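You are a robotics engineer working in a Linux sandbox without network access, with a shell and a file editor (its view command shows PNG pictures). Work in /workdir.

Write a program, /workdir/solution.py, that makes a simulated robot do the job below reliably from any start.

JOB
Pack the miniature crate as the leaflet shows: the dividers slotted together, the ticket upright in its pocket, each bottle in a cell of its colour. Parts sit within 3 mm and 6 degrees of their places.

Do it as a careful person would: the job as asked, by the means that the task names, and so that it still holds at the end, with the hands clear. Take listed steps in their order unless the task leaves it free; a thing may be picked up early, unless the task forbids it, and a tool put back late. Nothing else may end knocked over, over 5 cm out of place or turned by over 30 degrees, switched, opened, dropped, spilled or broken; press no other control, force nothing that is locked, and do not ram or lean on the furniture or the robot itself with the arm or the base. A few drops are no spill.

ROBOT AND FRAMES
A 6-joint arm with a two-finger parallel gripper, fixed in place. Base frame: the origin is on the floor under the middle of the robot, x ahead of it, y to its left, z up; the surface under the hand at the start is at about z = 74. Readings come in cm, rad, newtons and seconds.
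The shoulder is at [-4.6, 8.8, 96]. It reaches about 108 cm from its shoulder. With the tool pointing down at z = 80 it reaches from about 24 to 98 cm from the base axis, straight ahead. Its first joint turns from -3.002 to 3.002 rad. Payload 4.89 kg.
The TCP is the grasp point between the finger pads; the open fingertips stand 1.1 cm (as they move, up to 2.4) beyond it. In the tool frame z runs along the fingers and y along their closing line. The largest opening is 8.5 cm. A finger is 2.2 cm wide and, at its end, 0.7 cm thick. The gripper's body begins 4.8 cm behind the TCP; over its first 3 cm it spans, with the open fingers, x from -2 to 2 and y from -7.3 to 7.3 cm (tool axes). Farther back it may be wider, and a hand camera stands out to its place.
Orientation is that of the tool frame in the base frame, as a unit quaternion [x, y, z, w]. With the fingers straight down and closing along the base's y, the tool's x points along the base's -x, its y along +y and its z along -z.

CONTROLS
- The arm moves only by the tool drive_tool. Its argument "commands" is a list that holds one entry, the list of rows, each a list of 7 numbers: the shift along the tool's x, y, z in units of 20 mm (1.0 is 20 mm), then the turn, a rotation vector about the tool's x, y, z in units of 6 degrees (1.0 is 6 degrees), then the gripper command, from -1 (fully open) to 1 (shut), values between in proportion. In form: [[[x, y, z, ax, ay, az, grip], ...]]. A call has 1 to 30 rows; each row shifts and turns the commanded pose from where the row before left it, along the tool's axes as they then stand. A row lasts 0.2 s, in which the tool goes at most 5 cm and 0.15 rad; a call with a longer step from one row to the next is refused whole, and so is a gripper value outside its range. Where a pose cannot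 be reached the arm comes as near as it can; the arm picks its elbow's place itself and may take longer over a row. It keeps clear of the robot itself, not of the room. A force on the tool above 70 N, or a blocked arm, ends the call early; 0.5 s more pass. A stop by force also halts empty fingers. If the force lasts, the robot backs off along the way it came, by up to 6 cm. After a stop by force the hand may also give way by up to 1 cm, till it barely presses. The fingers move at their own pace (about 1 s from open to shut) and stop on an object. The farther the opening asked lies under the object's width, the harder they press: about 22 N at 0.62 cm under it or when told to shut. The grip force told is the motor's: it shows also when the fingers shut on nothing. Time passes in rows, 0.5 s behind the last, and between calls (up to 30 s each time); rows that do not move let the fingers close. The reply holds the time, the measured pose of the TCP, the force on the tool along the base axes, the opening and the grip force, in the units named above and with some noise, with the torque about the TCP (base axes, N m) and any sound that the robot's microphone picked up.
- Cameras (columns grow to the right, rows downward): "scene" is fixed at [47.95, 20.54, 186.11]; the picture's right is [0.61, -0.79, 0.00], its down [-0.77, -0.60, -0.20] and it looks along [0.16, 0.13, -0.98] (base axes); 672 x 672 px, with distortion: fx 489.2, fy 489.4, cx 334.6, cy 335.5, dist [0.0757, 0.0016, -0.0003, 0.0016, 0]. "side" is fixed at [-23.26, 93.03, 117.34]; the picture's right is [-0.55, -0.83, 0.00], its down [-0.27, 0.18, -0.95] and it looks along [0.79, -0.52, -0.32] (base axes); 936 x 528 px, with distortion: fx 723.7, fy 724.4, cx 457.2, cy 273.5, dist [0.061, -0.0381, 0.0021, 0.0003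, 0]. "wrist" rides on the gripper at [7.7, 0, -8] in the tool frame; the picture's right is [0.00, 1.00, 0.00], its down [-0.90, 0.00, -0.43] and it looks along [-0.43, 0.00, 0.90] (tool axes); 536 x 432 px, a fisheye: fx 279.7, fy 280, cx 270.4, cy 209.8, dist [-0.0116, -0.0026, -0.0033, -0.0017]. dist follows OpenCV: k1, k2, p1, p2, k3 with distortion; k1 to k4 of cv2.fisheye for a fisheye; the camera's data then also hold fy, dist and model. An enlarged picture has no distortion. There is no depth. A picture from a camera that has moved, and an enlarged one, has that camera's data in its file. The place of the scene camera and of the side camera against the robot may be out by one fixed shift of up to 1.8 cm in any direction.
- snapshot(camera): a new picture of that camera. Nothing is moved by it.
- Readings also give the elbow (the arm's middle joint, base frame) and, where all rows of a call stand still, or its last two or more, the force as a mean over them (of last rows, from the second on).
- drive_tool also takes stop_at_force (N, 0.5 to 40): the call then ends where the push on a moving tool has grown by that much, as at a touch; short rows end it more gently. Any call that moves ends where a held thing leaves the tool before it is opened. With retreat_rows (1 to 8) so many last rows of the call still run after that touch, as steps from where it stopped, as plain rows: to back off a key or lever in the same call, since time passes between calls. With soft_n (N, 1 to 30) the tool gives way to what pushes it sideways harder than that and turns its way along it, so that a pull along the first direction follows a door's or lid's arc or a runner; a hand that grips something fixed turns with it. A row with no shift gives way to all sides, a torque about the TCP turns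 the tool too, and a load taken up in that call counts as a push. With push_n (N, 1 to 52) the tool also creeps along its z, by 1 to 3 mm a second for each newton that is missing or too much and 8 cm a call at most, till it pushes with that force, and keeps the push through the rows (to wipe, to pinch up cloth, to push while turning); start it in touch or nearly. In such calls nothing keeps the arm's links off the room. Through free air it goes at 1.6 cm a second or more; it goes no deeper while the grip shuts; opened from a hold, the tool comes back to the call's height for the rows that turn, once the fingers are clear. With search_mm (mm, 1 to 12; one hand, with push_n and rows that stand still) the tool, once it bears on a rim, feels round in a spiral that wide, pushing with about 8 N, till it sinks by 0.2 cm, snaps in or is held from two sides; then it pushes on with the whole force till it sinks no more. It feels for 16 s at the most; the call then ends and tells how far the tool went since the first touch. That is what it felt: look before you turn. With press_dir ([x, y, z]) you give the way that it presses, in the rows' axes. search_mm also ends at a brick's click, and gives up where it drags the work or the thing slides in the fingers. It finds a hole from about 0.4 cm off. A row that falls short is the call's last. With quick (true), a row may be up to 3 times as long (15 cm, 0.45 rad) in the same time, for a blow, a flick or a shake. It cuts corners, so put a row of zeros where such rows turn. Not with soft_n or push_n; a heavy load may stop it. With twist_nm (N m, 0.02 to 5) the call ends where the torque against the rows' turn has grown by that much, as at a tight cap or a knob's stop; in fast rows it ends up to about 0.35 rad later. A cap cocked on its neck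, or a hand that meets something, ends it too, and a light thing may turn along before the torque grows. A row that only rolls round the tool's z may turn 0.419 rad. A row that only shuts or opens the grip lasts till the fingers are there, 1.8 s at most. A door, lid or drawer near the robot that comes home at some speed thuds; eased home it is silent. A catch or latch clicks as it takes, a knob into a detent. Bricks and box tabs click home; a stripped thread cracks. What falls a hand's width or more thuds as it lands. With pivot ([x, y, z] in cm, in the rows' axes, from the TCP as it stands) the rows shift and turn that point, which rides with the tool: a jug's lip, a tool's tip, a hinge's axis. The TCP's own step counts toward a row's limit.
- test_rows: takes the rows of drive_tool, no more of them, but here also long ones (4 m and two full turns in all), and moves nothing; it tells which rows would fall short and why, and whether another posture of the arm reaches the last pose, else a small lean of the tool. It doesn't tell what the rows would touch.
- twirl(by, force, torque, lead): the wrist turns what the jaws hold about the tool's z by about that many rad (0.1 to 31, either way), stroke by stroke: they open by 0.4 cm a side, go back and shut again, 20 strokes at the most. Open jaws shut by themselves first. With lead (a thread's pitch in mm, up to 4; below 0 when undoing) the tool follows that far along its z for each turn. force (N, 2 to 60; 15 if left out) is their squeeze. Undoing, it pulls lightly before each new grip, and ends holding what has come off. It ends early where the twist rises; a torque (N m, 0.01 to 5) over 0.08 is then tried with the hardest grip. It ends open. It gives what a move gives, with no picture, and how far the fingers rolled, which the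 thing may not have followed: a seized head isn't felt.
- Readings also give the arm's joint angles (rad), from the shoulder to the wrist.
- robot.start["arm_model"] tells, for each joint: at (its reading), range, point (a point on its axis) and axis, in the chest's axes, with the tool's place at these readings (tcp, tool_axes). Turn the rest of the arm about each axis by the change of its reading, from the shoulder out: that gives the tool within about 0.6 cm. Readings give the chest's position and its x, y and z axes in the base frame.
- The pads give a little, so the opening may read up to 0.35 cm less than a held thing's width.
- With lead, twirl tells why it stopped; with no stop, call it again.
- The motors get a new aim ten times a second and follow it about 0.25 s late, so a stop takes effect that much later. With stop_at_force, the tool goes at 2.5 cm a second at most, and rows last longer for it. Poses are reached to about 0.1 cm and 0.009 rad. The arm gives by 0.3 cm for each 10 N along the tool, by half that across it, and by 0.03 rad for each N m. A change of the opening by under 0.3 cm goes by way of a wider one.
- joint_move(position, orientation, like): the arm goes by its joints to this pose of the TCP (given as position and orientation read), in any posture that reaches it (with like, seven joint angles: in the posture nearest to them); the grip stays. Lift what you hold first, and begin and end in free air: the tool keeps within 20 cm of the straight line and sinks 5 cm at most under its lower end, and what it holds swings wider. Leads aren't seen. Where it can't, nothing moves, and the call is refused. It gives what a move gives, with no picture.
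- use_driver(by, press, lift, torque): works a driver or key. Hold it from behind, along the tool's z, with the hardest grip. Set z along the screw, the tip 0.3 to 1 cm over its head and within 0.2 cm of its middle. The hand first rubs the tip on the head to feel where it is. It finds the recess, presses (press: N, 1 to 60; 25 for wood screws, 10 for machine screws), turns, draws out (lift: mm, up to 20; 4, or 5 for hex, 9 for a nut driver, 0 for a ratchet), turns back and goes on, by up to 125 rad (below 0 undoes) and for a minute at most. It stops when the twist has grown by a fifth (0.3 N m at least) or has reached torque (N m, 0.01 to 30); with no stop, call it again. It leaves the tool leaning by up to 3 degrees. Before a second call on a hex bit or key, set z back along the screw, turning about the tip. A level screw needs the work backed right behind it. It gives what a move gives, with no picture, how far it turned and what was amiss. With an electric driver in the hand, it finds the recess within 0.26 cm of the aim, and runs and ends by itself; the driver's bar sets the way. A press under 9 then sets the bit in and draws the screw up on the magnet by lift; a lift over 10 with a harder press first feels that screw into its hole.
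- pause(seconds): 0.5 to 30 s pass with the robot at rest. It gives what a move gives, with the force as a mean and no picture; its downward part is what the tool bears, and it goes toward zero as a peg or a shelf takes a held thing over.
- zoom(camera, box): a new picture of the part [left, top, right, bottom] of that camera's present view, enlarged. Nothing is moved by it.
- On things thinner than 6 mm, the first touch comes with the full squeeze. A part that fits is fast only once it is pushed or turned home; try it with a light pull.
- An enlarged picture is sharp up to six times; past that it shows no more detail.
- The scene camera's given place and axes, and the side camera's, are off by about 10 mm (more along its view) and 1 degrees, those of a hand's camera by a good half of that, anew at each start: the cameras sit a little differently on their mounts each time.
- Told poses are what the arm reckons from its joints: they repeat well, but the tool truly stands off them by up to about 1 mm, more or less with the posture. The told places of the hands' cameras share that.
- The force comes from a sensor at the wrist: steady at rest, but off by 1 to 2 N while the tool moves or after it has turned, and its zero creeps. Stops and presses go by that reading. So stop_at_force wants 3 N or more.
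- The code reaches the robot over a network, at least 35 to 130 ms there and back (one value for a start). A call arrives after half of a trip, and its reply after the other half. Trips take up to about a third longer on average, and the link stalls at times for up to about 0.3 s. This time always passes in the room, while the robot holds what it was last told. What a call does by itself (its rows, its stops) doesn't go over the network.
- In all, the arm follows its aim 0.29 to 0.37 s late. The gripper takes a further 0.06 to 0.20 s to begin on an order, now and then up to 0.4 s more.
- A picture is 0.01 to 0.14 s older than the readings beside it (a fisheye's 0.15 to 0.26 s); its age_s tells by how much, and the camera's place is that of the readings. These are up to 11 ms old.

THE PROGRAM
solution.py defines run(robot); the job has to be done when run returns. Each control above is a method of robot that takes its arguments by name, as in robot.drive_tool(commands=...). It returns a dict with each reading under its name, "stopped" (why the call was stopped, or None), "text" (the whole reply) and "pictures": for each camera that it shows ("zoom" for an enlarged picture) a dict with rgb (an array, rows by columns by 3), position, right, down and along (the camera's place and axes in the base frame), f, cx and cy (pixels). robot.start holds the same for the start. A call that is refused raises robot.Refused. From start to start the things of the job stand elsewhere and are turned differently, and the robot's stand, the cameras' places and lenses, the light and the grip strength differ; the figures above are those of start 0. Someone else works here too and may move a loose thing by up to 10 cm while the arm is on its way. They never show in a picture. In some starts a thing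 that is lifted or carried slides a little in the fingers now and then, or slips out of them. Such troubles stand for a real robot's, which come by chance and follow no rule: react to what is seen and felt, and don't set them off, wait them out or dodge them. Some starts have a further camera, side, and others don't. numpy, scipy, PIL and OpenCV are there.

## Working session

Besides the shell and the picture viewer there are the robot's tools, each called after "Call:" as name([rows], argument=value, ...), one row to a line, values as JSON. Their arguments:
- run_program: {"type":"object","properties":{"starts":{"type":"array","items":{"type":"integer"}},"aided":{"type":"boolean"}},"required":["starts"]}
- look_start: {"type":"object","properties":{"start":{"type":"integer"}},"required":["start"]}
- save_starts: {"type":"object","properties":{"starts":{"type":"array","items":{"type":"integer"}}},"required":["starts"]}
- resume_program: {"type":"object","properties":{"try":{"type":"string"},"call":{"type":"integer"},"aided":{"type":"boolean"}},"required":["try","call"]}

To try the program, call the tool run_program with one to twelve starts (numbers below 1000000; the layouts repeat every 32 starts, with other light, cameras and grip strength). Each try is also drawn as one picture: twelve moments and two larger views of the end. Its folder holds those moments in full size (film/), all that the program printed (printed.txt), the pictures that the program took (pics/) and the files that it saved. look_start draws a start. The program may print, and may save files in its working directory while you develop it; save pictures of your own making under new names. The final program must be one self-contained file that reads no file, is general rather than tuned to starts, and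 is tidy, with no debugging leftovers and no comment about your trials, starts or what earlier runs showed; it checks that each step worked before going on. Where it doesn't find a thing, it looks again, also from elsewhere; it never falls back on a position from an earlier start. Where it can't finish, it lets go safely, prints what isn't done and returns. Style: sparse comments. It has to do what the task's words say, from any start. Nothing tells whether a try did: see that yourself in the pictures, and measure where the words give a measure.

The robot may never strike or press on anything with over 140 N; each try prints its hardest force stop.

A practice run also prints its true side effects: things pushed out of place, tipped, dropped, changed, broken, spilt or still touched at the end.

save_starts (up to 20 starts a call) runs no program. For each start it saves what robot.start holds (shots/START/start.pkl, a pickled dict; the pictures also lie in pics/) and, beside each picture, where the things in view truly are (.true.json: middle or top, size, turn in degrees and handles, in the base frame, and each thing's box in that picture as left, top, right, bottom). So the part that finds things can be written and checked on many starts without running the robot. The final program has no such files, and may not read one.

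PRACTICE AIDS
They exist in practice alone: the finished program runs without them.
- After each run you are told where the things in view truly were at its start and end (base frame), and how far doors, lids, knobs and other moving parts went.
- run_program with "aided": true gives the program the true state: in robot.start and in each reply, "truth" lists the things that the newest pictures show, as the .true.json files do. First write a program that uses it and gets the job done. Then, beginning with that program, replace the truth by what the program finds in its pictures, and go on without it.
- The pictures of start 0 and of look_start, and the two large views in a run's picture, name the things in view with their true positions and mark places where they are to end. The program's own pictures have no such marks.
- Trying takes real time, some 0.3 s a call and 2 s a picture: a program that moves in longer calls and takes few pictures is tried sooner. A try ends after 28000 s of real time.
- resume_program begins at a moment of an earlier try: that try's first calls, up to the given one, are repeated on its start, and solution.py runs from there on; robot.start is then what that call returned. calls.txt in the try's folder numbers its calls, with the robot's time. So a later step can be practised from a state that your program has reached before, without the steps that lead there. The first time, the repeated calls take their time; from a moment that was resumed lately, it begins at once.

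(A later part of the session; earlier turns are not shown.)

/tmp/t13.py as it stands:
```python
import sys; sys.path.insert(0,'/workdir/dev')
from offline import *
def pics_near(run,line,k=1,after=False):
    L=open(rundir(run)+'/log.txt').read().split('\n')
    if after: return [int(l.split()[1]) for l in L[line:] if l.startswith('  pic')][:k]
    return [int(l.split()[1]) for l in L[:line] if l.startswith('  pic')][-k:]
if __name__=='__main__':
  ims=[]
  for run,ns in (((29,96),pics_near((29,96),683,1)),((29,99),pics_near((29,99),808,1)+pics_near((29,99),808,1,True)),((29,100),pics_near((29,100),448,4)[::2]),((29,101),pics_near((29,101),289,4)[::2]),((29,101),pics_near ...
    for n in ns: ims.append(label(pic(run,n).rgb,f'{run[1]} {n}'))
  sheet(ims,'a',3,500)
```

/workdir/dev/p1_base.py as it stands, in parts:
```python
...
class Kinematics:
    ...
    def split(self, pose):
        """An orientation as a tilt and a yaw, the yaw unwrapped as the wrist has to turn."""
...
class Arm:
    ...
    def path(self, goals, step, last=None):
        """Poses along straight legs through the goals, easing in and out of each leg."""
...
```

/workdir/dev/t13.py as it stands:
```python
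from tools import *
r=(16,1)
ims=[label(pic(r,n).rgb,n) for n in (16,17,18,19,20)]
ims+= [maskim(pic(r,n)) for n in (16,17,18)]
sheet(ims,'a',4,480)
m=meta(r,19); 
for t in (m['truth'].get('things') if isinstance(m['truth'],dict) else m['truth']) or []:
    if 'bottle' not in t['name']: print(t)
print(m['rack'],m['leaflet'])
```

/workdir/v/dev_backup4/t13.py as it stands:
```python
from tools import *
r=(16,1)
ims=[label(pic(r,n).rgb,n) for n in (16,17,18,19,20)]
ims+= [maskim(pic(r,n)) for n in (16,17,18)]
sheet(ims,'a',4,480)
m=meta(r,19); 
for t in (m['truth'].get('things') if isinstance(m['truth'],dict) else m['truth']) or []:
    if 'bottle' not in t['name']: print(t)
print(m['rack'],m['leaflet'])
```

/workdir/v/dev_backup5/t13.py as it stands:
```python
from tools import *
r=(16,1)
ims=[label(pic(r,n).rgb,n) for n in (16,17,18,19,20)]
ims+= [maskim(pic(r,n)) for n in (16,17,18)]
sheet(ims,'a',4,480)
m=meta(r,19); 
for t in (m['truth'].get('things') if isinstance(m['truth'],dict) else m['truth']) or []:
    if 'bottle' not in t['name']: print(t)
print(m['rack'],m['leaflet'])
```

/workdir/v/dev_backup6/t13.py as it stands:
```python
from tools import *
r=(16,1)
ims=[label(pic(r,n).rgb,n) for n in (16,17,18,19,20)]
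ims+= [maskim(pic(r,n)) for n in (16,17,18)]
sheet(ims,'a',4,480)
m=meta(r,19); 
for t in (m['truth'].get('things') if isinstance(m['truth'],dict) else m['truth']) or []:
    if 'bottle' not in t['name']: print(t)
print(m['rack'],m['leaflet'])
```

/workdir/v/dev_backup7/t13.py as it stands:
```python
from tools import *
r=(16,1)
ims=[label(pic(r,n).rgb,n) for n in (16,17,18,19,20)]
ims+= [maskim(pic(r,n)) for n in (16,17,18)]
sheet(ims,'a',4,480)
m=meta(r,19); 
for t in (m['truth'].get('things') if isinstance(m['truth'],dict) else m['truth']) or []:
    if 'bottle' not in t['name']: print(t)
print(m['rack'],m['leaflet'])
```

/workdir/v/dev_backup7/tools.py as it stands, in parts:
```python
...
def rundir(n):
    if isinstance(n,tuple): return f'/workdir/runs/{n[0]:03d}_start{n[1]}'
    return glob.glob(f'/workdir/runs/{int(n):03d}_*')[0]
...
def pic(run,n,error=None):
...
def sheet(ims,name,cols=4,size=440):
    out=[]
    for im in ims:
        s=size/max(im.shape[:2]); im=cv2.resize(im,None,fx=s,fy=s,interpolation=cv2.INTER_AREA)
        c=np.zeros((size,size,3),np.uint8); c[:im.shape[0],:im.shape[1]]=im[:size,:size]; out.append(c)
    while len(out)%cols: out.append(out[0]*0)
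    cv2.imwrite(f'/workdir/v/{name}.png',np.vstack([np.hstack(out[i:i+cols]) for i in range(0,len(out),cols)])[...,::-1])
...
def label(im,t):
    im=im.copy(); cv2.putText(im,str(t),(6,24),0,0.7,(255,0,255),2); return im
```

Call:
run_program(starts=[102,103,104,105,106,107,108,109], aided=true)

```text
start 102: the program ran to its end; ended at 866 s after 468 calls; force stops 0; side effects: none; picture: runs/038_start102/film.png
truly, at the start (base frame, cm): long divider middle [38.3, 80.1, 77.6], turned -27.0 degrees; long divider middle [40.1, 83.6, 77.6], turned -27.0 degrees; short divider middle [32.9, 69.4, 77.6], turned -27.0 degrees; short divider middle [34.7, 72.9, 77.6], turned -27.0 degrees; short divider middle [36.5, 76.5, 77.6], turned -27.0 degrees; batch ticket middle [31.1, 65.9, 77.9], turned -27.0 degrees; round red miniature middle [83.7, 45.9, 78.9], turned -117.0 degrees; round blue miniature middle [76.1, 35.0, 78.9], turned -1.0 degrees; round white miniature middle [80.6, 39.9, 78.9], turned -13.0 degrees; round red miniature middle [71.6, 54.9, 78.9], turned 11.0 degrees; round blue miniature middle [44.7, 40.2, 78.9], turned -161.0 degrees; round white miniature middle [71.1, 25.2, 78.9], turned -67.0 degrees; round red miniature middle [68.4, 31.1, 78.9], turned -133.0 degrees; round blue miniature middle [67.0, 49.5, 78.9], turned -93.0 degrees; round white miniature middle [53.5, 37.8, 78.9], turned 125.0 degrees; round red miniature middle [46.8, 33.4, 78.9], turned 73.0 degrees
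truly, at the end (base frame, cm): long divider middle [49.9, 54.1, 77.4], turned -45.0 degrees; long divider middle [52.7, 57.0, 77.4], turned -45.0 degrees; short divider middle [48.4, 58.5, 77.4], turned 45.0 degrees; short divider middle [54.3, 52.6, 77.4], turned -135.0 degrees; short divider middle [51.3, 55.6, 77.4], turned -135.0 degrees; batch ticket middle [46.4, 50.7, 78.7], turned -44.0 degrees; round red miniature middle [47.1, 54.2, 79.3], turned -86.0 degrees; round blue miniature middle [49.8, 51.2, 79.3], turned 14.0 degrees; round white miniature middle [49.9, 56.9, 79.3], turned 47.0 degrees; round red miniature middle [50.0, 62.8, 79.3], turned 26.0 degrees; round blue miniature middle [55.6, 51.2, 79.3], turned 21.0 degrees; round white miniature middle [44.1, 56.9, 79.3], turned 8.0 degrees; round red miniature middle [52.9, 54.1, 79.3], turned -103.0 degrees; round blue miniature middle [47.0, 59.9, 79.3], turned -78.0 degrees; round white miniature middle [55.6, 57.0, 79.3], turned 140.0 degrees; round red miniature middle [58.6, 54.0, 79.3], turned 88.0 degrees
INJECT long divider 0.5 0 call 58
Trying again: injected.
INJECT short divider 0 0 call 111
Trying again: injected.
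INJECT blue bottle 0.93 0.35 call 330
Trying again: injected.
Trying again: the white bottle is not where it was.
Trying again: the white bottle is not where it was.
The crate is packed.

start 103: the program ran to its end; ended at 887 s after 476 calls; force stops 0; side effects: none; picture: runs/038_start103/film.png
truly, at the start (base frame, cm): long divider middle [30.1, 66.6, 77.6], turned -48.0 degrees; long divider middle [33.1, 69.3, 77.6], turned -48.0 degrees; short divider middle [21.2, 58.7, 77.6], turned -48.0 degrees; short divider middle [24.2, 61.3, 77.6], turned -48.0 degrees; short divider middle [27.2, 64.0, 77.6], turned -48.0 degrees; batch ticket middle [18.3, 56.1, 77.9], turned -48.0 degrees; round red miniature middle [61.3, 37.1, 78.9], turned -168.0 degrees; round blue miniature middle [73.9, 40.4, 78.9], turned 42.0 degrees; round white miniature middle [53.6, 23.9, 78.9], turned -155.0 degrees; round red miniature middle [50.6, 57.1, 78.9], turned 47.0 degrees; round blue miniature middle [51.4, 17.2, 78.9], turned -175.0 degrees; round white miniature middle [55.0, 33.0, 78.9], turned -125.0 degrees; round red miniature middle [88.9, 42.0, 78.9], turned -22.0 degrees; round blue miniature middle [74.8, 22.8, 78.9], turned -46.0 degrees; round white miniature middle [59.2, 51.1, 78.9], turned 40.0 degrees; round red miniature middle [36.9, 34.5, 78.9], turned -41.0 degrees
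truly, at the end (base frame, cm): long divider middle [42.7, 47.0, 77.4], turned -45.0 degrees; long divider middle [45.6, 49.9, 77.4], turned -45.0 degrees; short divider middle [41.2, 51.3, 77.4], turned 46.0 degrees; short divider middle [47.1, 45.6, 77.4], turned -135.0 degrees; short divider middle [44.2, 48.5, 77.4], turned -135.0 degrees; batch ticket middle [39.3, 43.6, 78.7], turned -43.0 degrees; round red miniature middle [45.5, 47.1, 79.3], turned -153.0 degrees; round blue miniature middle [42.7, 44.3, 79.3], turned 27.0 degrees; round white miniature middle [36.9, 49.9, 79.3], turned -125.0 degrees; round red miniature middle [42.7, 55.7, 79.3], turned 47.0 degrees; round blue miniature middle [39.8, 52.8, 79.3], turned -130.0 degrees; round white miniature middle [42.6, 49.9, 79.3], turned -140.0 degrees; round red miniature middle [39.8, 47.0, 79.3], turned 8.0 degrees; round blue miniature middle [48.6, 44.1, 79.3], turned -16.0 degrees; round white miniature middle [48.4, 50.0, 79.3], turned 40.0 degrees; round red miniature middle [51.4, 47.0, 79.3], turned -41.0 degrees
INJECT long divider 0 0 call 34
Trying again: injected.
INJECT short divider 0.48 0 call 168
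Trying again: injected.
INJECT blue bottle 1.0 0.0 call 348
Trying again: injected.
The crate is packed.

start 104: the program ran to its end; ended at 1320 s after 896 calls; force stops 0; side effects: none; picture: runs/038_start104/film.png
truly, at the start (base frame, cm): long divider middle [28.5, 83.2, 77.6], turned -21.0 degrees; long divider middle [30.0, 86.9, 77.6], turned -21.0 degrees; short divider middle [24.2, 72.0, 77.6], turned -21.0 degrees; short divider middle [25.6, 75.7, 77.6], turned -21.0 degrees; short divider middle [27.1, 79.5, 77.6], turned -21.0 degrees; batch ticket middle [22.8, 68.4, 77.9], turned -21.0 degrees; round red miniature middle [68.2, 24.6, 78.9], turned 72.0 degrees; round blue miniature middle [73.5, 38.4, 78.9], turned 109.0 degrees; round white miniature middle [55.2, 40.3, 78.9], turned 0.0 degrees; round red miniature middle [43.2, 69.7, 78.9], turned -134.0 degrees; round blue miniature middle [42.7, 32.8, 78.9], turned -23.0 degrees; round white miniature middle [74.8, 50.8, 78.9], turned -9.0 degrees; round red miniature middle [61.3, 36.5, 78.9], turned -148.0 degrees; round blue miniature middle [46.4, 62.8, 78.9], turned 140.0 degrees; round white miniature middle [52.0, 48.4, 78.9], turned -18.0 degrees; round red miniature middle [67.2, 41.4, 78.9], turned -22.0 degrees
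truly, at the end (base frame, cm): long divider middle [35.8, 54.0, 77.4], turned -45.0 degrees; long divider middle [38.7, 56.9, 77.4], turned -45.0 degrees; short divider middle [34.3, 58.3, 77.4], turned 45.0 degrees; short divider middle [40.1, 52.5, 77.4], turned 45.0 degrees; short divider middle [37.2, 55.5, 77.4], turned 45.0 degrees; batch ticket middle [17.8, 53.7, 74.1], turned 45.0 degrees; round red miniature middle [68.2, 24.6, 78.9], turned 72.0 degrees; round blue miniature middle [73.5, 38.4, 78.9], turned 109.0 degrees; round white miniature middle [55.2, 40.3, 78.9], turned 0.0 degrees; round red miniature middle [43.2, 69.7, 78.9], turned -134.0 degrees; round blue miniature middle [42.7, 32.8, 78.9], turned -23.0 degrees; round white miniature middle [74.8, 50.8, 78.9], turned -9.0 degrees; round red miniature middle [61.3, 36.5, 78.9], turned -148.0 degrees; round blue miniature middle [46.4, 62.8, 78.9], turned 140.0 degrees; round white miniature middle [52.0, 48.4, 78.9], turned -18.0 degrees; round red miniature middle [67.2, 41.4, 78.9], turned -22.0 degrees
INJECT short divider 0 0 call 94
Trying again: injected.
INJECT ticket 0 0 call 210
Trying again: injected.
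Trying again: the ticket does not enter.
Trying again: the ticket does not enter.
Trying again: the ticket does not enter.
Trying again: the ticket does not enter.
Trying again: the ticket does not enter.
Trying again: the ticket does not enter.
Trying again: the ticket does not enter.
Trying again: the ticket does not enter.
Trying again: the ticket does not enter.
Stopped: too many attempts went wrong.
Not in place: the ticket, the bottle in row 1, place 1, the bottle in row 1, place 2, the bottle in row 1, place 3, the bottle in row 1, place 4, the bottle in row 2, place 1, the bottle in row 2, place 2, the bottle in row 2, place 3, the bottle in row 2, place 4, the bottle in row 3, place 1, the bottle in row 3, place 2, the bottle in row 3, place 3, the bottle in row 3, place 4.

start 105: the program ran to its end; ended at 1213 s after 583 calls; force stops 0; side effects: none; picture: runs/038_start105/film.png
truly, at the start (base frame, cm): long divider middle [27.1, 69.6, 77.6], turned -25.0 degrees; long divider middle [28.8, 73.3, 77.6], turned -25.0 degrees; short divider middle [21.9, 58.8, 77.6], turned -25.0 degrees; short divider middle [23.6, 62.4, 77.6], turned -25.0 degrees; short divider middle [25.4, 66.0, 77.6], turned -25.0 degrees; batch ticket middle [20.3, 55.2, 77.9], turned -25.0 degrees; round red miniature middle [84.7, 26.5, 78.9], turned 122.0 degrees; round blue miniature middle [63.5, 62.6, 78.9], turned 91.0 degrees; round white miniature middle [58.8, 57.6, 78.9], turned 100.0 degrees; round red miniature middle [36.6, 46.4, 78.9], turned 61.0 degrees; round blue miniature middle [68.8, 38.6, 78.9], turned 144.0 degrees; round white miniature middle [61.7, 18.1, 78.9], turned 109.0 degrees; round red miniature middle [45.0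, 30.2, 78.9], turned 79.0 degrees; round blue miniature middle [73.0, 33.4, 78.9], turned 164.0 degrees; round white miniature middle [55.1, 63.9, 78.9], turned 113.0 degrees; round red miniature middle [75.0, 45.4, 78.9], turned 147.0 degrees
truly, at the end (base frame, cm): long divider middle [46.3, 50.6, 77.4], turned -45.0 degrees; long divider middle [49.3, 53.5, 77.4], turned -45.0 degrees; short divider middle [44.9, 55.0, 77.4], turned -135.0 degrees; short divider middle [50.7, 49.1, 77.4], turned -135.0 degrees; short divider middle [47.8, 52.0, 77.4], turned 45.0 degrees; batch ticket middle [42.9, 47.1, 78.7], turned -46.0 degrees; round red miniature middle [43.4, 50.5, 79.3], turned 122.0 degrees; round blue miniature middle [49.3, 56.3, 79.3], turned 95.0 degrees; round white miniature middle [49.2, 44.7, 79.3], turned 74.0 degrees; round red miniature middle [49.2, 50.5, 79.3], turned 15.0 degrees; round blue miniature middle [43.7, 56.4, 79.3], turned -141.0 degrees; round white miniature middle [46.5, 53.5, 79.3], turned 136.0 degrees; round red miniature middle [46.5, 59.3, 79.3], turned 109.0 degrees; round blue miniature middle [52.1, 47.5, 79.3], turned 179.0 degrees; round white miniature middle [52.2, 53.4, 79.3], turned 113.0 degrees; round red miniature middle [55.1, 50.6, 79.3], turned 162.0 degrees
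INJECT short divider 0.43 0 call 94
Trying again: injected.
Trying again: the arm fell short.
INJECT short divider 0.62 0 call 243
Trying again: injected.
Trying again: it slipped out of the fingers.
Trying again: it slipped out of the fingers.
Trying again: the blue bottle is not where it was.
The crate is packed.

start 106: the program ran to its end; ended at 750 s after 419 calls; force stops 0; side effects: none; picture: runs/038_start106/film.png
truly, at the start (base frame, cm): long divider middle [38.9, 79.6, 77.6], turned -40.0 degrees; long divider middle [41.5, 82.6, 77.6], turned -40.0 degrees; short divider middle [31.1, 70.4, 77.6], turned -40.0 degrees; short divider middle [33.7, 73.5, 77.6], turned -40.0 degrees; short divider middle [36.3, 76.5, 77.6], turned -40.0 degrees; batch ticket middle [28.6, 67.5, 77.9], turned -40.0 degrees; round red miniature middle [87.9, 30.2, 78.9], turned 49.0 degrees; round blue miniature middle [84.4, 39.8, 78.9], turned 54.0 degrees; round white miniature middle [68.5, 44.4, 78.9], turned 26.0 degrees; round red miniature middle [42.6, 47.5, 78.9], turned 73.0 degrees; round blue miniature middle [71.7, 49.4, 78.9], turned 142.0 degrees; round white miniature middle [78.7, 42.6, 78.9], turned 7.0 degrees; round red miniature middle [69.9, 35.3, 78.9], turned 115.0 degrees; round blue miniature middle [80.4, 21.6, 78.9], turned -12.0 degrees; round white miniature middle [71.0, 59.5, 78.9], turned -176.0 degrees; round red miniature middle [62.2, 66.0, 78.9], turned 88.0 degrees
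truly, at the end (base frame, cm): long divider middle [49.9, 54.0, 77.4], turned -45.0 degrees; long divider middle [52.8, 56.9, 77.4], turned -45.0 degrees; short divider middle [48.4, 58.3, 77.4], turned -135.0 degrees; short divider middle [54.3, 52.6, 77.4], turned -135.0 degrees; short divider middle [51.3, 55.5, 77.4], turned -135.0 degrees; batch ticket middle [46.4, 50.6, 78.7], turned -45.0 degrees; round red miniature middle [52.6, 53.9, 79.3], turned 109.0 degrees; round blue miniature middle [55.7, 51.1, 79.3], turned 69.0 degrees; round white miniature middle [44.1, 56.9, 79.3], turned 56.0 degrees; round red miniature middle [49.9, 62.6, 79.3], turned 73.0 degrees; round blue miniature middle [46.9, 59.8, 79.3], turned -157.0 degrees; round white miniature middle [52.8, 48.3, 79.3], turned -23.0 degrees; round red miniature middle [47.0, 54.0, 79.3], turned 120.0 degrees; round blue miniature middle [49.8, 51.1, 79.3], turned 63.0 degrees; round white miniature middle [49.8, 56.9, 79.3], turned -176.0 degrees; round red miniature middle [58.4, 54.0, 79.3], turned 88.0 degrees
INJECT long divider 0 0 call 69
Trying again: injected.
INJECT short divider 0 0 call 176
Trying again: injected.
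INJECT red bottle 0.0 0.35 call 328
Trying again: injected.
The crate is packed.

start 107: the program ran to its end; ended at 809 s after 455 calls; force stops 0; side effects: none; picture: runs/038_start107/film.png
truly, at the start (base frame, cm): long divider middle [25.5, 75.7, 77.6], turned -35.0 degrees; long divider middle [27.8, 78.9, 77.6], turned -35.0 degrees; short divider middle [18.6, 65.8, 77.6], turned -35.0 degrees; short divider middle [20.9, 69.1, 77.6], turned -35.0 degrees; short divider middle [23.2, 72.4, 77.6], turned -35.0 degrees; batch ticket middle [16.4, 62.7, 77.9], turned -35.0 degrees; round red miniature middle [62.2, 19.5, 78.9], turned -17.0 degrees; round blue miniature middle [71.4, 22.1, 78.9], turned 15.0 degrees; round white miniature middle [94.3, 52.5, 78.9], turned 84.0 degrees; round red miniature middle [51.1, 73.3, 78.9], turned -116.0 degrees; round blue miniature middle [55.4, 38.4, 78.9], turned 8.0 degrees; round white miniature middle [80.8, 35.3, 78.9], turned 104.0 degrees; round red miniature middle [56.6, 68.6, 78.9], turned 122.0 degrees; round blue miniature middle [69.1, 35.1, 78.9], turned 153.0 degrees; round white miniature middle [70.8, 54.4, 78.9], turned 68.0 degrees; round red miniature middle [37.9, 38.8, 78.9], turned -108.0 degrees
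truly, at the end (base frame, cm): long divider middle [46.2, 57.6, 77.4], turned -44.0 degrees; long divider middle [49.1, 60.5, 77.4], turned -44.0 degrees; short divider middle [44.8, 61.9, 77.4], turned -134.0 degrees; short divider middle [50.7, 56.2, 77.4], turned -135.0 degrees; short divider middle [47.7, 59.0, 77.4], turned -135.0 degrees; batch ticket middle [42.9, 54.0, 78.7], turned -44.0 degrees; round red miniature middle [43.5, 57.6, 79.3], turned -2.0 degrees; round blue miniature middle [46.3, 54.7, 79.3], turned 55.0 degrees; round white miniature middle [49.2, 51.9, 79.3], turned 129.0 degrees; round red miniature middle [54.9, 57.6, 79.3], turned -116.0 degrees; round blue miniature middle [49.1, 63.3, 79.3], turned 23.0 degrees; round white miniature middle [40.4, 60.4, 79.3], turned 119.0 degrees; round red miniature middle [46.2, 66.3, 79.3], turned 122.0 degrees; round blue miniature middle [43.3, 63.3, 79.3], turned 138.0 degrees; round white miniature middle [46.1, 60.5, 79.3], turned 98.0 degrees; round red miniature middle [49.2, 57.6, 79.3], turned -93.0 degrees
INJECT long divider 0 0 call 70
Trying again: injected.
INJECT short divider 0 0 call 169
Trying again: injected.
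INJECT blue bottle 1.0 0.0 call 405
Trying again: injected.
The crate is packed.

start 108: the program ran to its end; ended at 886 s after 479 calls; force stops 0; side effects: none; picture: runs/038_start108/film.png
truly, at the start (base frame, cm): long divider middle [35.9, 83.2, 77.6], turned -19.0 degrees; long divider middle [37.2, 86.9, 77.6], turned -19.0 degrees; short divider middle [32.0, 71.8, 77.6], turned -19.0 degrees; short divider middle [33.3, 75.6, 77.6], turned -19.0 degrees; short divider middle [34.6, 79.4, 77.6], turned -19.0 degrees; batch ticket middle [30.7, 68.1, 77.9], turned -19.0 degrees; round red miniature middle [59.3, 71.1, 78.9], turned -128.0 degrees; round blue miniature middle [83.0, 51.2, 78.9], turned 67.0 degrees; round white miniature middle [84.8, 28.7, 78.9], turned 8.0 degrees; round red miniature middle [53.6, 35.0, 78.9], turned 155.0 degrees; round blue miniature middle [34.1, 54.0, 78.9], turned 19.0 degrees; round white miniature middle [65.3, 49.6, 78.9], turned -38.0 degrees; round red miniature middle [77.8, 32.2, 78.9], turned 109.0 degrees; round blue miniature middle [72.9, 37.0, 78.9], turned 177.0 degrees; round white miniature middle [51.5, 72.5, 78.9], turned -151.0 degrees; round red miniature middle [87.1, 43.2, 78.9], turned 117.0 degrees
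truly, at the end (base frame, cm): long divider middle [46.4, 57.5, 77.4], turned -45.0 degrees; long divider middle [49.3, 60.4, 77.4], turned -45.0 degrees; short divider middle [44.9, 61.9, 77.4], turned 45.0 degrees; short divider middle [50.7, 56.0, 77.4], turned 45.0 degrees; short divider middle [47.8, 59.0, 77.4], turned 44.0 degrees; batch ticket middle [42.9, 54.1, 78.7], turned -46.0 degrees; round red miniature middle [43.5, 57.5, 79.3], turned -73.0 degrees; round blue miniature middle [46.4, 54.7, 79.3], turned 82.0 degrees; round white miniature middle [49.2, 51.6, 79.3], turned 33.0 degrees; round red miniature middle [46.2, 66.3, 79.3], turned -175.0 degrees; round blue miniature middle [49.2, 63.4, 79.3], turned 19.0 degrees; round white miniature middle [46.3, 60.5, 79.3], turned -38.0 degrees; round red miniature middle [55.0, 57.4, 79.3], turned 139.0 degrees; round blue miniature middle [52.3, 54.6, 79.3], turned -168.0 degrees; round white miniature middle [52.3, 60.5, 79.3], turned -151.0 degrees; round red miniature middle [49.3, 57.5, 79.3], turned 132.0 degrees
INJECT short divider 0.83 0 call 96
Trying again: injected.
Trying again: the fingers missed the fallen short divider.
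INJECT ticket 0 0 call 243
Trying again: injected.
Trying again: it slipped out of the fingers.
INJECT white bottle 0.52 0.35 call 440
Trying again: injected.
The crate is packed.

start 109: the program ran to its end; ended at 784 s after 443 calls; force stops 0; side effects: none; picture: runs/038_start109/film.png
truly, at the start (base frame, cm): long divider middle [43.1, 76.8, 77.6], turned -55.0 degrees; long divider middle [46.4, 79.1, 77.6], turned -55.0 degrees; short divider middle [33.2, 70.0, 77.6], turned -55.0 degrees; short divider middle [36.5, 72.3, 77.6], turned -55.0 degrees; short divider middle [39.8, 74.5, 77.6], turned -55.0 degrees; batch ticket middle [30.0, 67.8, 77.9], turned -55.0 degrees; round red miniature middle [63.6, 26.4, 78.9], turned -47.0 degrees; round blue miniature middle [63.8, 61.4, 78.9], turned -23.0 degrees; round white miniature middle [63.9, 39.4, 78.9], turned -12.0 degrees; round red miniature middle [33.3, 38.3, 78.9], turned -21.0 degrees; round blue miniature middle [54.5, 65.0, 78.9], turned 135.0 degrees; round white miniature middle [92.0, 25.7, 78.9], turned -165.0 degrees; round red miniature middle [40.2, 41.3, 78.9], turned 164.0 degrees; round blue miniature middle [73.7, 10.7, 78.9], turned -135.0 degrees; round white miniature middle [74.6, 42.1, 78.9], turned 9.0 degrees; round red miniature middle [43.8, 24.9, 78.9], turned 159.0 degrees
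truly, at the end (base frame, cm): long divider middle [46.3, 50.5, 77.4], turned -45.0 degrees; long divider middle [49.2, 53.4, 77.4], turned -45.0 degrees; short divider middle [44.9, 54.8, 77.4], turned -135.0 degrees; short divider middle [50.7, 49.0, 77.4], turned -135.0 degrees; short divider middle [47.7, 51.8, 77.4], turned -135.0 degrees; batch ticket middle [42.9, 47.0, 78.7], turned -46.0 degrees; round red miniature middle [43.4, 50.4, 79.3], turned -47.0 degrees; round blue miniature middle [43.6, 56.3, 79.3], turned 7.0 degrees; round white miniature middle [46.4, 53.3, 79.3], turned -27.0 degrees; round red miniature middle [55.0, 50.4, 79.3], turned -36.0 degrees; round blue miniature middle [49.2, 56.3, 79.3], turned 135.0 degrees; round white miniature middle [49.2, 44.7, 79.3], turned 180.0 degrees; round red miniature middle [46.4, 59.2, 79.3], turned 179.0 degrees; round blue miniature middle [46.3, 47.6, 79.3], turned -90.0 degrees; round white miniature middle [40.5, 53.3, 79.3], turned 9.0 degrees; round red miniature middle [49.2, 50.4, 79.3], turned -171.0 degrees
INJECT long divider 0 0 call 70
Trying again: injected.
INJECT short divider 0 0 call 177
Trying again: injected.
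INJECT white bottle 1.0 0.35 call 277
Trying again: injected.
Trying again: the white bottle is not where it was.
Trying again: the red bottle is not where it was.
The crate is packed.
```

```bash
cd /workdir/runs/038_start104; n=$(grep -n "NOTE INJECT ticket" log.txt | cut -d: -f1); tail -n +$n log.txt | grep -n -E "^(NOTE|MISHAP|hook plan|held|gap|plan|ways|find_plate|fingers|    truth|crate refit)" | cut -c1-190 | head -70
```

```text
1:NOTE INJECT ticket 0 0 call 210
2:fingers 0.9600000000000001 -> 1.0 0.0 F [ 0.1  0.1 -0.6 -2.  -3.  -1. ] t 345.8  
3:MISHAP injected call 211
23:find_plate 3.8 [16.82, 71.18, 77.31, 2.81, 0.15, 3.13] [ 0.55 -0.27  0.59  0.04  0.02  0.05] 0.49 169
24:ways ['-0.99 0.72', '0.99 1.02']
25:NOTE found ticket [ -7.2 -10.1   2.6] slope 82.0 roll -0.13
26:    truth batch ticket [16.6, 71.0, 77.2] off [ 0.29 -0.09  0.56] yaw 159.0 tilt 97
28:hook plan rise 0.0 x 0 lean 0 depth 2.1 opening 1.5
29:NOTE hook
36:fingers 0 -> 0.16 34.0 F [ 0.3  0.5 -0.2  8.  -3.   6. ] t 382.6   HELD batch ticket [ 0.44 -0.    3.06] tilt 97 z [74.0, 80.4]
43:NOTE regrip -1.0
44:plan ticket [1.55 0.   0.27] lean 0.0 tilt [0. 0. 0.]
45:fingers 0.65 -> 0.56 0.0 F [-0.  -0.2 -0.2  3.   1.   0. ] t 398.0  
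47:fingers 0 -> 0.16 33.9 F [ 0.2 -0.2 -0.3  4.   3.  -2. ] t 401.1   HELD batch ticket [1.96 0.02 4.06] tilt 90 z [74.0, 79.6]
51:held ticket [-0.908 -0.038 -0.062 -0.011 -0.     0.004] 0.91
52:    truth batch ticket [34.4, 53.0, 89.6] off [-0.45  0.33 -0.37] yaw 102.0 tilt 90
53:crate refit [-0.04   0.04   0.     0.     0.    -0.001] 0.97 134
57:held ticket [ 0.017  0.018 -0.057 -0.001 -0.001  0.001] 0.89
58:    truth batch ticket [33.4, 54.1, 89.7] off [-0.36  0.34 -0.4 ] yaw 32.0 tilt 90
59:crate refit [ 0.016 -0.017  0.     0.     0.    -0.   ] 0.94 147
157:MISHAP the ticket does not enter call 300
165:NOTE regrip -0.02
166:plan ticket [1.55 0.   0.27] lean 0.0 tilt [0. 0. 0.]
167:fingers 0.65 -> 0.72 0.0 F [ 0.1 -0.2  0.2  0.   3.   0. ] t 499.2  
169:fingers 0 -> 0.16 33.9 F [ 0.1 -0.  -0.2  0.   7.   1. ] t 502.0   HELD batch ticket [1.13 0.02 4.06] tilt 90 z [74.0, 79.6]
173:held ticket [-0.121 -0.023 -0.041 -0.01  -0.     0.004] 0.88
174:    truth batch ticket [33.9, 53.5, 89.7] off [-0.41  0.29 -0.41] yaw -142.0 tilt 90
175:crate refit [-0.054  0.023  0.     0.     0.     0.001] 0.97 134
277:MISHAP the ticket does not enter call 374
285:NOTE regrip -0.02
286:plan ticket [1.55 0.   0.27] lean 0.0 tilt [0. 0. 0.]
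287:fingers 0.65 -> 0.6 0.1 F [-0.1 -0.3 -0.   1.  -1.  -1. ] t 602.0  
289:fingers 0 -> 0.16 33.6 F [-0.1  0.  -0.2  3.   1.   0. ] t 604.6   HELD batch ticket [ 1.03 -0.01  4.05] tilt 90 z [74.0, 79.6]
293:held ticket [-0.066  0.003 -0.062 -0.009 -0.     0.003] 0.88
294:    truth batch ticket [33.8, 53.7, 89.7] off [-0.42  0.34 -0.37] yaw 36.0 tilt 90
295:crate refit [ 0.042 -0.027  0.     0.     0.    -0.001] 0.96 140
391:MISHAP the ticket does not enter call 445
399:NOTE regrip -0.05
400:plan ticket [1.55 0.   0.27] lean 0.0 tilt [0. 0. 0.]
401:fingers 0.65 -> 0.64 0.0 F [-0.1  0.1  0.  -1.  -2.  -1. ] t 701.1  
403:fingers 0 -> 0.16 33.6 F [ 0.1 -0.1 -0.1  0.   2.   2. ] t 703.7   HELD batch ticket [ 1.06 -0.01  4.02] tilt 90 z [74.0, 79.6]
407:held ticket [-0.011 -0.009 -0.038 -0.008 -0.     0.006] 0.88
408:    truth batch ticket [33.8, 53.6, 89.6] off [-0.37  0.34 -0.38] yaw -28.0 tilt 90
409:crate refit [-0.003  0.019  0.     0.     0.    -0.   ] 0.96 132
515:MISHAP the ticket does not enter call 521
523:NOTE regrip -0.05
524:plan ticket [1.55 0.   0.27] lean 0.0 tilt [0. 0. 0.]
525:fingers 0.65 -> 0.56 0.1 F [ 0.1 -0.1 -0.   2.   1.   0. ] t 806.1  
527:fingers 0 -> 0.16 33.9 F [ 0.   0.  -0.2  0.   1.   0. ] t 808.6   HELD batch ticket [ 1.06 -0.03  4.01] tilt 90 z [74.0, 79.6]
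531:held ticket [-0.031 -0.025 -0.028 -0.009 -0.     0.004] 0.88
532:    truth batch ticket [33.8, 53.7, 89.7] off [-0.37  0.35 -0.41] yaw 52.0 tilt 90
533:crate refit [-0.006  0.028  0.     0.     0.    -0.   ] 0.97 143
633:MISHAP the ticket does not enter call 594
641:NOTE regrip -0.04
642:plan ticket [1.55 0.   0.27] lean 0.0 tilt [0. 0. 0.]
643:fingers 0.65 -> 0.64 0.1 F [-0.2 -0.1 -0.1  3.  -2.   2. ] t 907.0  
645:fingers 0 -> 0.16 33.6 F [-0.2  0.1  0.1 -5.  -2.   0. ] t 909.6   HELD batch ticket [1.05 0.05 4.03] tilt 90 z [74.0, 79.6]
649:held ticket [-0.023 -0.015 -0.037 -0.008 -0.     0.003] 0.88
650:    truth batch ticket [33.8, 53.6, 89.7] off [-0.4   0.29 -0.42] yaw -137.0 tilt 90
651:crate refit [-0.009 -0.019  0.     0.     0.    -0.001] 0.97 141
757:MISHAP the ticket does not enter call 670
765:NOTE regrip -0.06
766:plan ticket [1.55 0.   0.27] lean 0.0 tilt [0. 0. 0.]
767:fingers 0.65 -> 0.6 0.0 F [-0.  -0.1 -0.   3.   0.   0. ] t 1011.7  
769:fingers 0 -> 0.16 33.8 F [ 0.2  0.  -0.1  3.   2.  -1. ] t 1014.2   HELD batch ticket [1.06 0.03 4.02] tilt 90 z [74.0, 79.6]
773:held ticket [-0.066 -0.018 -0.039 -0.009 -0.     0.006] 0.85
774:    truth batch ticket [33.9, 53.7, 89.7] off [-0.39  0.36 -0.41] yaw -177.0 tilt 90
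775:crate refit [0.005 0.028 0.    0.    0.    0.001] 0.97 142
875:MISHAP the ticket does not enter call 743
883:NOTE regrip -0.04
```

```bash
cd /workdir/runs/038_start105; n=$(grep -n "MISHAP the arm fell short" log.txt | cut -d: -f1); sed -n "$((n-14)),$((n+4))p" log.txt | cut -c1-220
```

```text
  pic 34 wrist fallen call 105
bottles seen 1 known 12 packed 0
rack refit [-0.21  0.15  0.    0.    0.   -0.  ] 0.71
find_plate 51.7 [32.6, 59.34, 75.36, 1.68, -0.06, 1.69] [-0.04  0.14 -0.06  0.05  0.02  0.04] 0.9 358
ways ['-0.16 0.99', '0.16 0.40']
NOTE found short divider [ 9.5 -1.2  1.5] slope 9.0 roll -0.1
    truth short divider [32.6, 59.2, 75.5] off [ 0.04 -0.08 -0.  ] yaw -83.0 tilt 81
rack refit [ 0. -0.  0.  0.  0. -0.] 0.8
NOTE shove on_face True [4.2 5.4 0. ]
route 0 3.0
move [32.56 59.28 86.38] miss [-0.04 -0.07  0.02] [0.004 0.    0.005] F [ 1.4 -2.5  3.8 47.  11.  -7. ] w 8.52 0.0 t 180.5   
move [32.56 59.28 80.97] miss [0.02 0.04 0.02] [0.006 0.    0.001] F [ 1.2 -1.9  4.5 31.   9.  -8. ] w 0.0 21.1 t 183.5    HELD short divider [-0.01 -0.09  5.49] tilt 81 z [74.3, 76.8]
move [32.56 59.28 77.27] miss [0.02 0.1  0.97] [-0.006  0.006  0.001] F [ 0.3 -0.2  0.7  5.   0.   0. ] w 0.0 21.7 t 187.5 stopped in row 17: the force on the tool changed by as much as was ask 6  HELD short divider [-0.
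move [36.78 64.72 78.24] miss [-0.04  0.01 -1.84] [-0.006  0.004  0.001] F [-2.2 -4.2  5.7  4.  -5.  -3. ] w 0.0 20.8 t 192.3    HELD short divider [ 4.58 -4.91  0.89] tilt 81 z [74.3, 76.7]
MISHAP the arm fell short call 109
move [36.74 64.73 87.68] miss [ 0.03  0.12 -0.36] [ 0.     0.    -0.002] F [-0.5 -0.8 -1.5 11.  -7.  -1. ] w 0.0 21.6 t 195.1    HELD short divider [ 4.59 -5.08 11.81] tilt 81 z [74.3, 76.7]
route 0 3.0
move [27.56 59.97 92.81] miss [ 0.02  0.01 -0.06] [ 0.001 -0.002 -0.001] F [ 0.1 -0.7  0.   4.   0.  -3. ] w 8.52 0.1 t 197.3   
  pic 35 wrist fallen call 112
```

```bash
cd /workdir/dev; cat > /tmp/t25.py <<'E'
import sys; sys.path.insert(0,'/workdir/dev'); sys.path.insert(0,'/tmp')
from t13 import *
run=(38,104); L=open(rundir(run)+'/log.txt').read().split('\n')
i=[i for i,l in enumerate(L) if l.startswith('NOTE found ticket')][0]; print(i)
ns=pics_near(run,i,4)+pics_near(run,i,3,True)[1:]
sheet([label(pic(run,n).rgb,n) for n in ns],'a',3,450)
E
python3 /tmp/t25.py
```

```text
418
```

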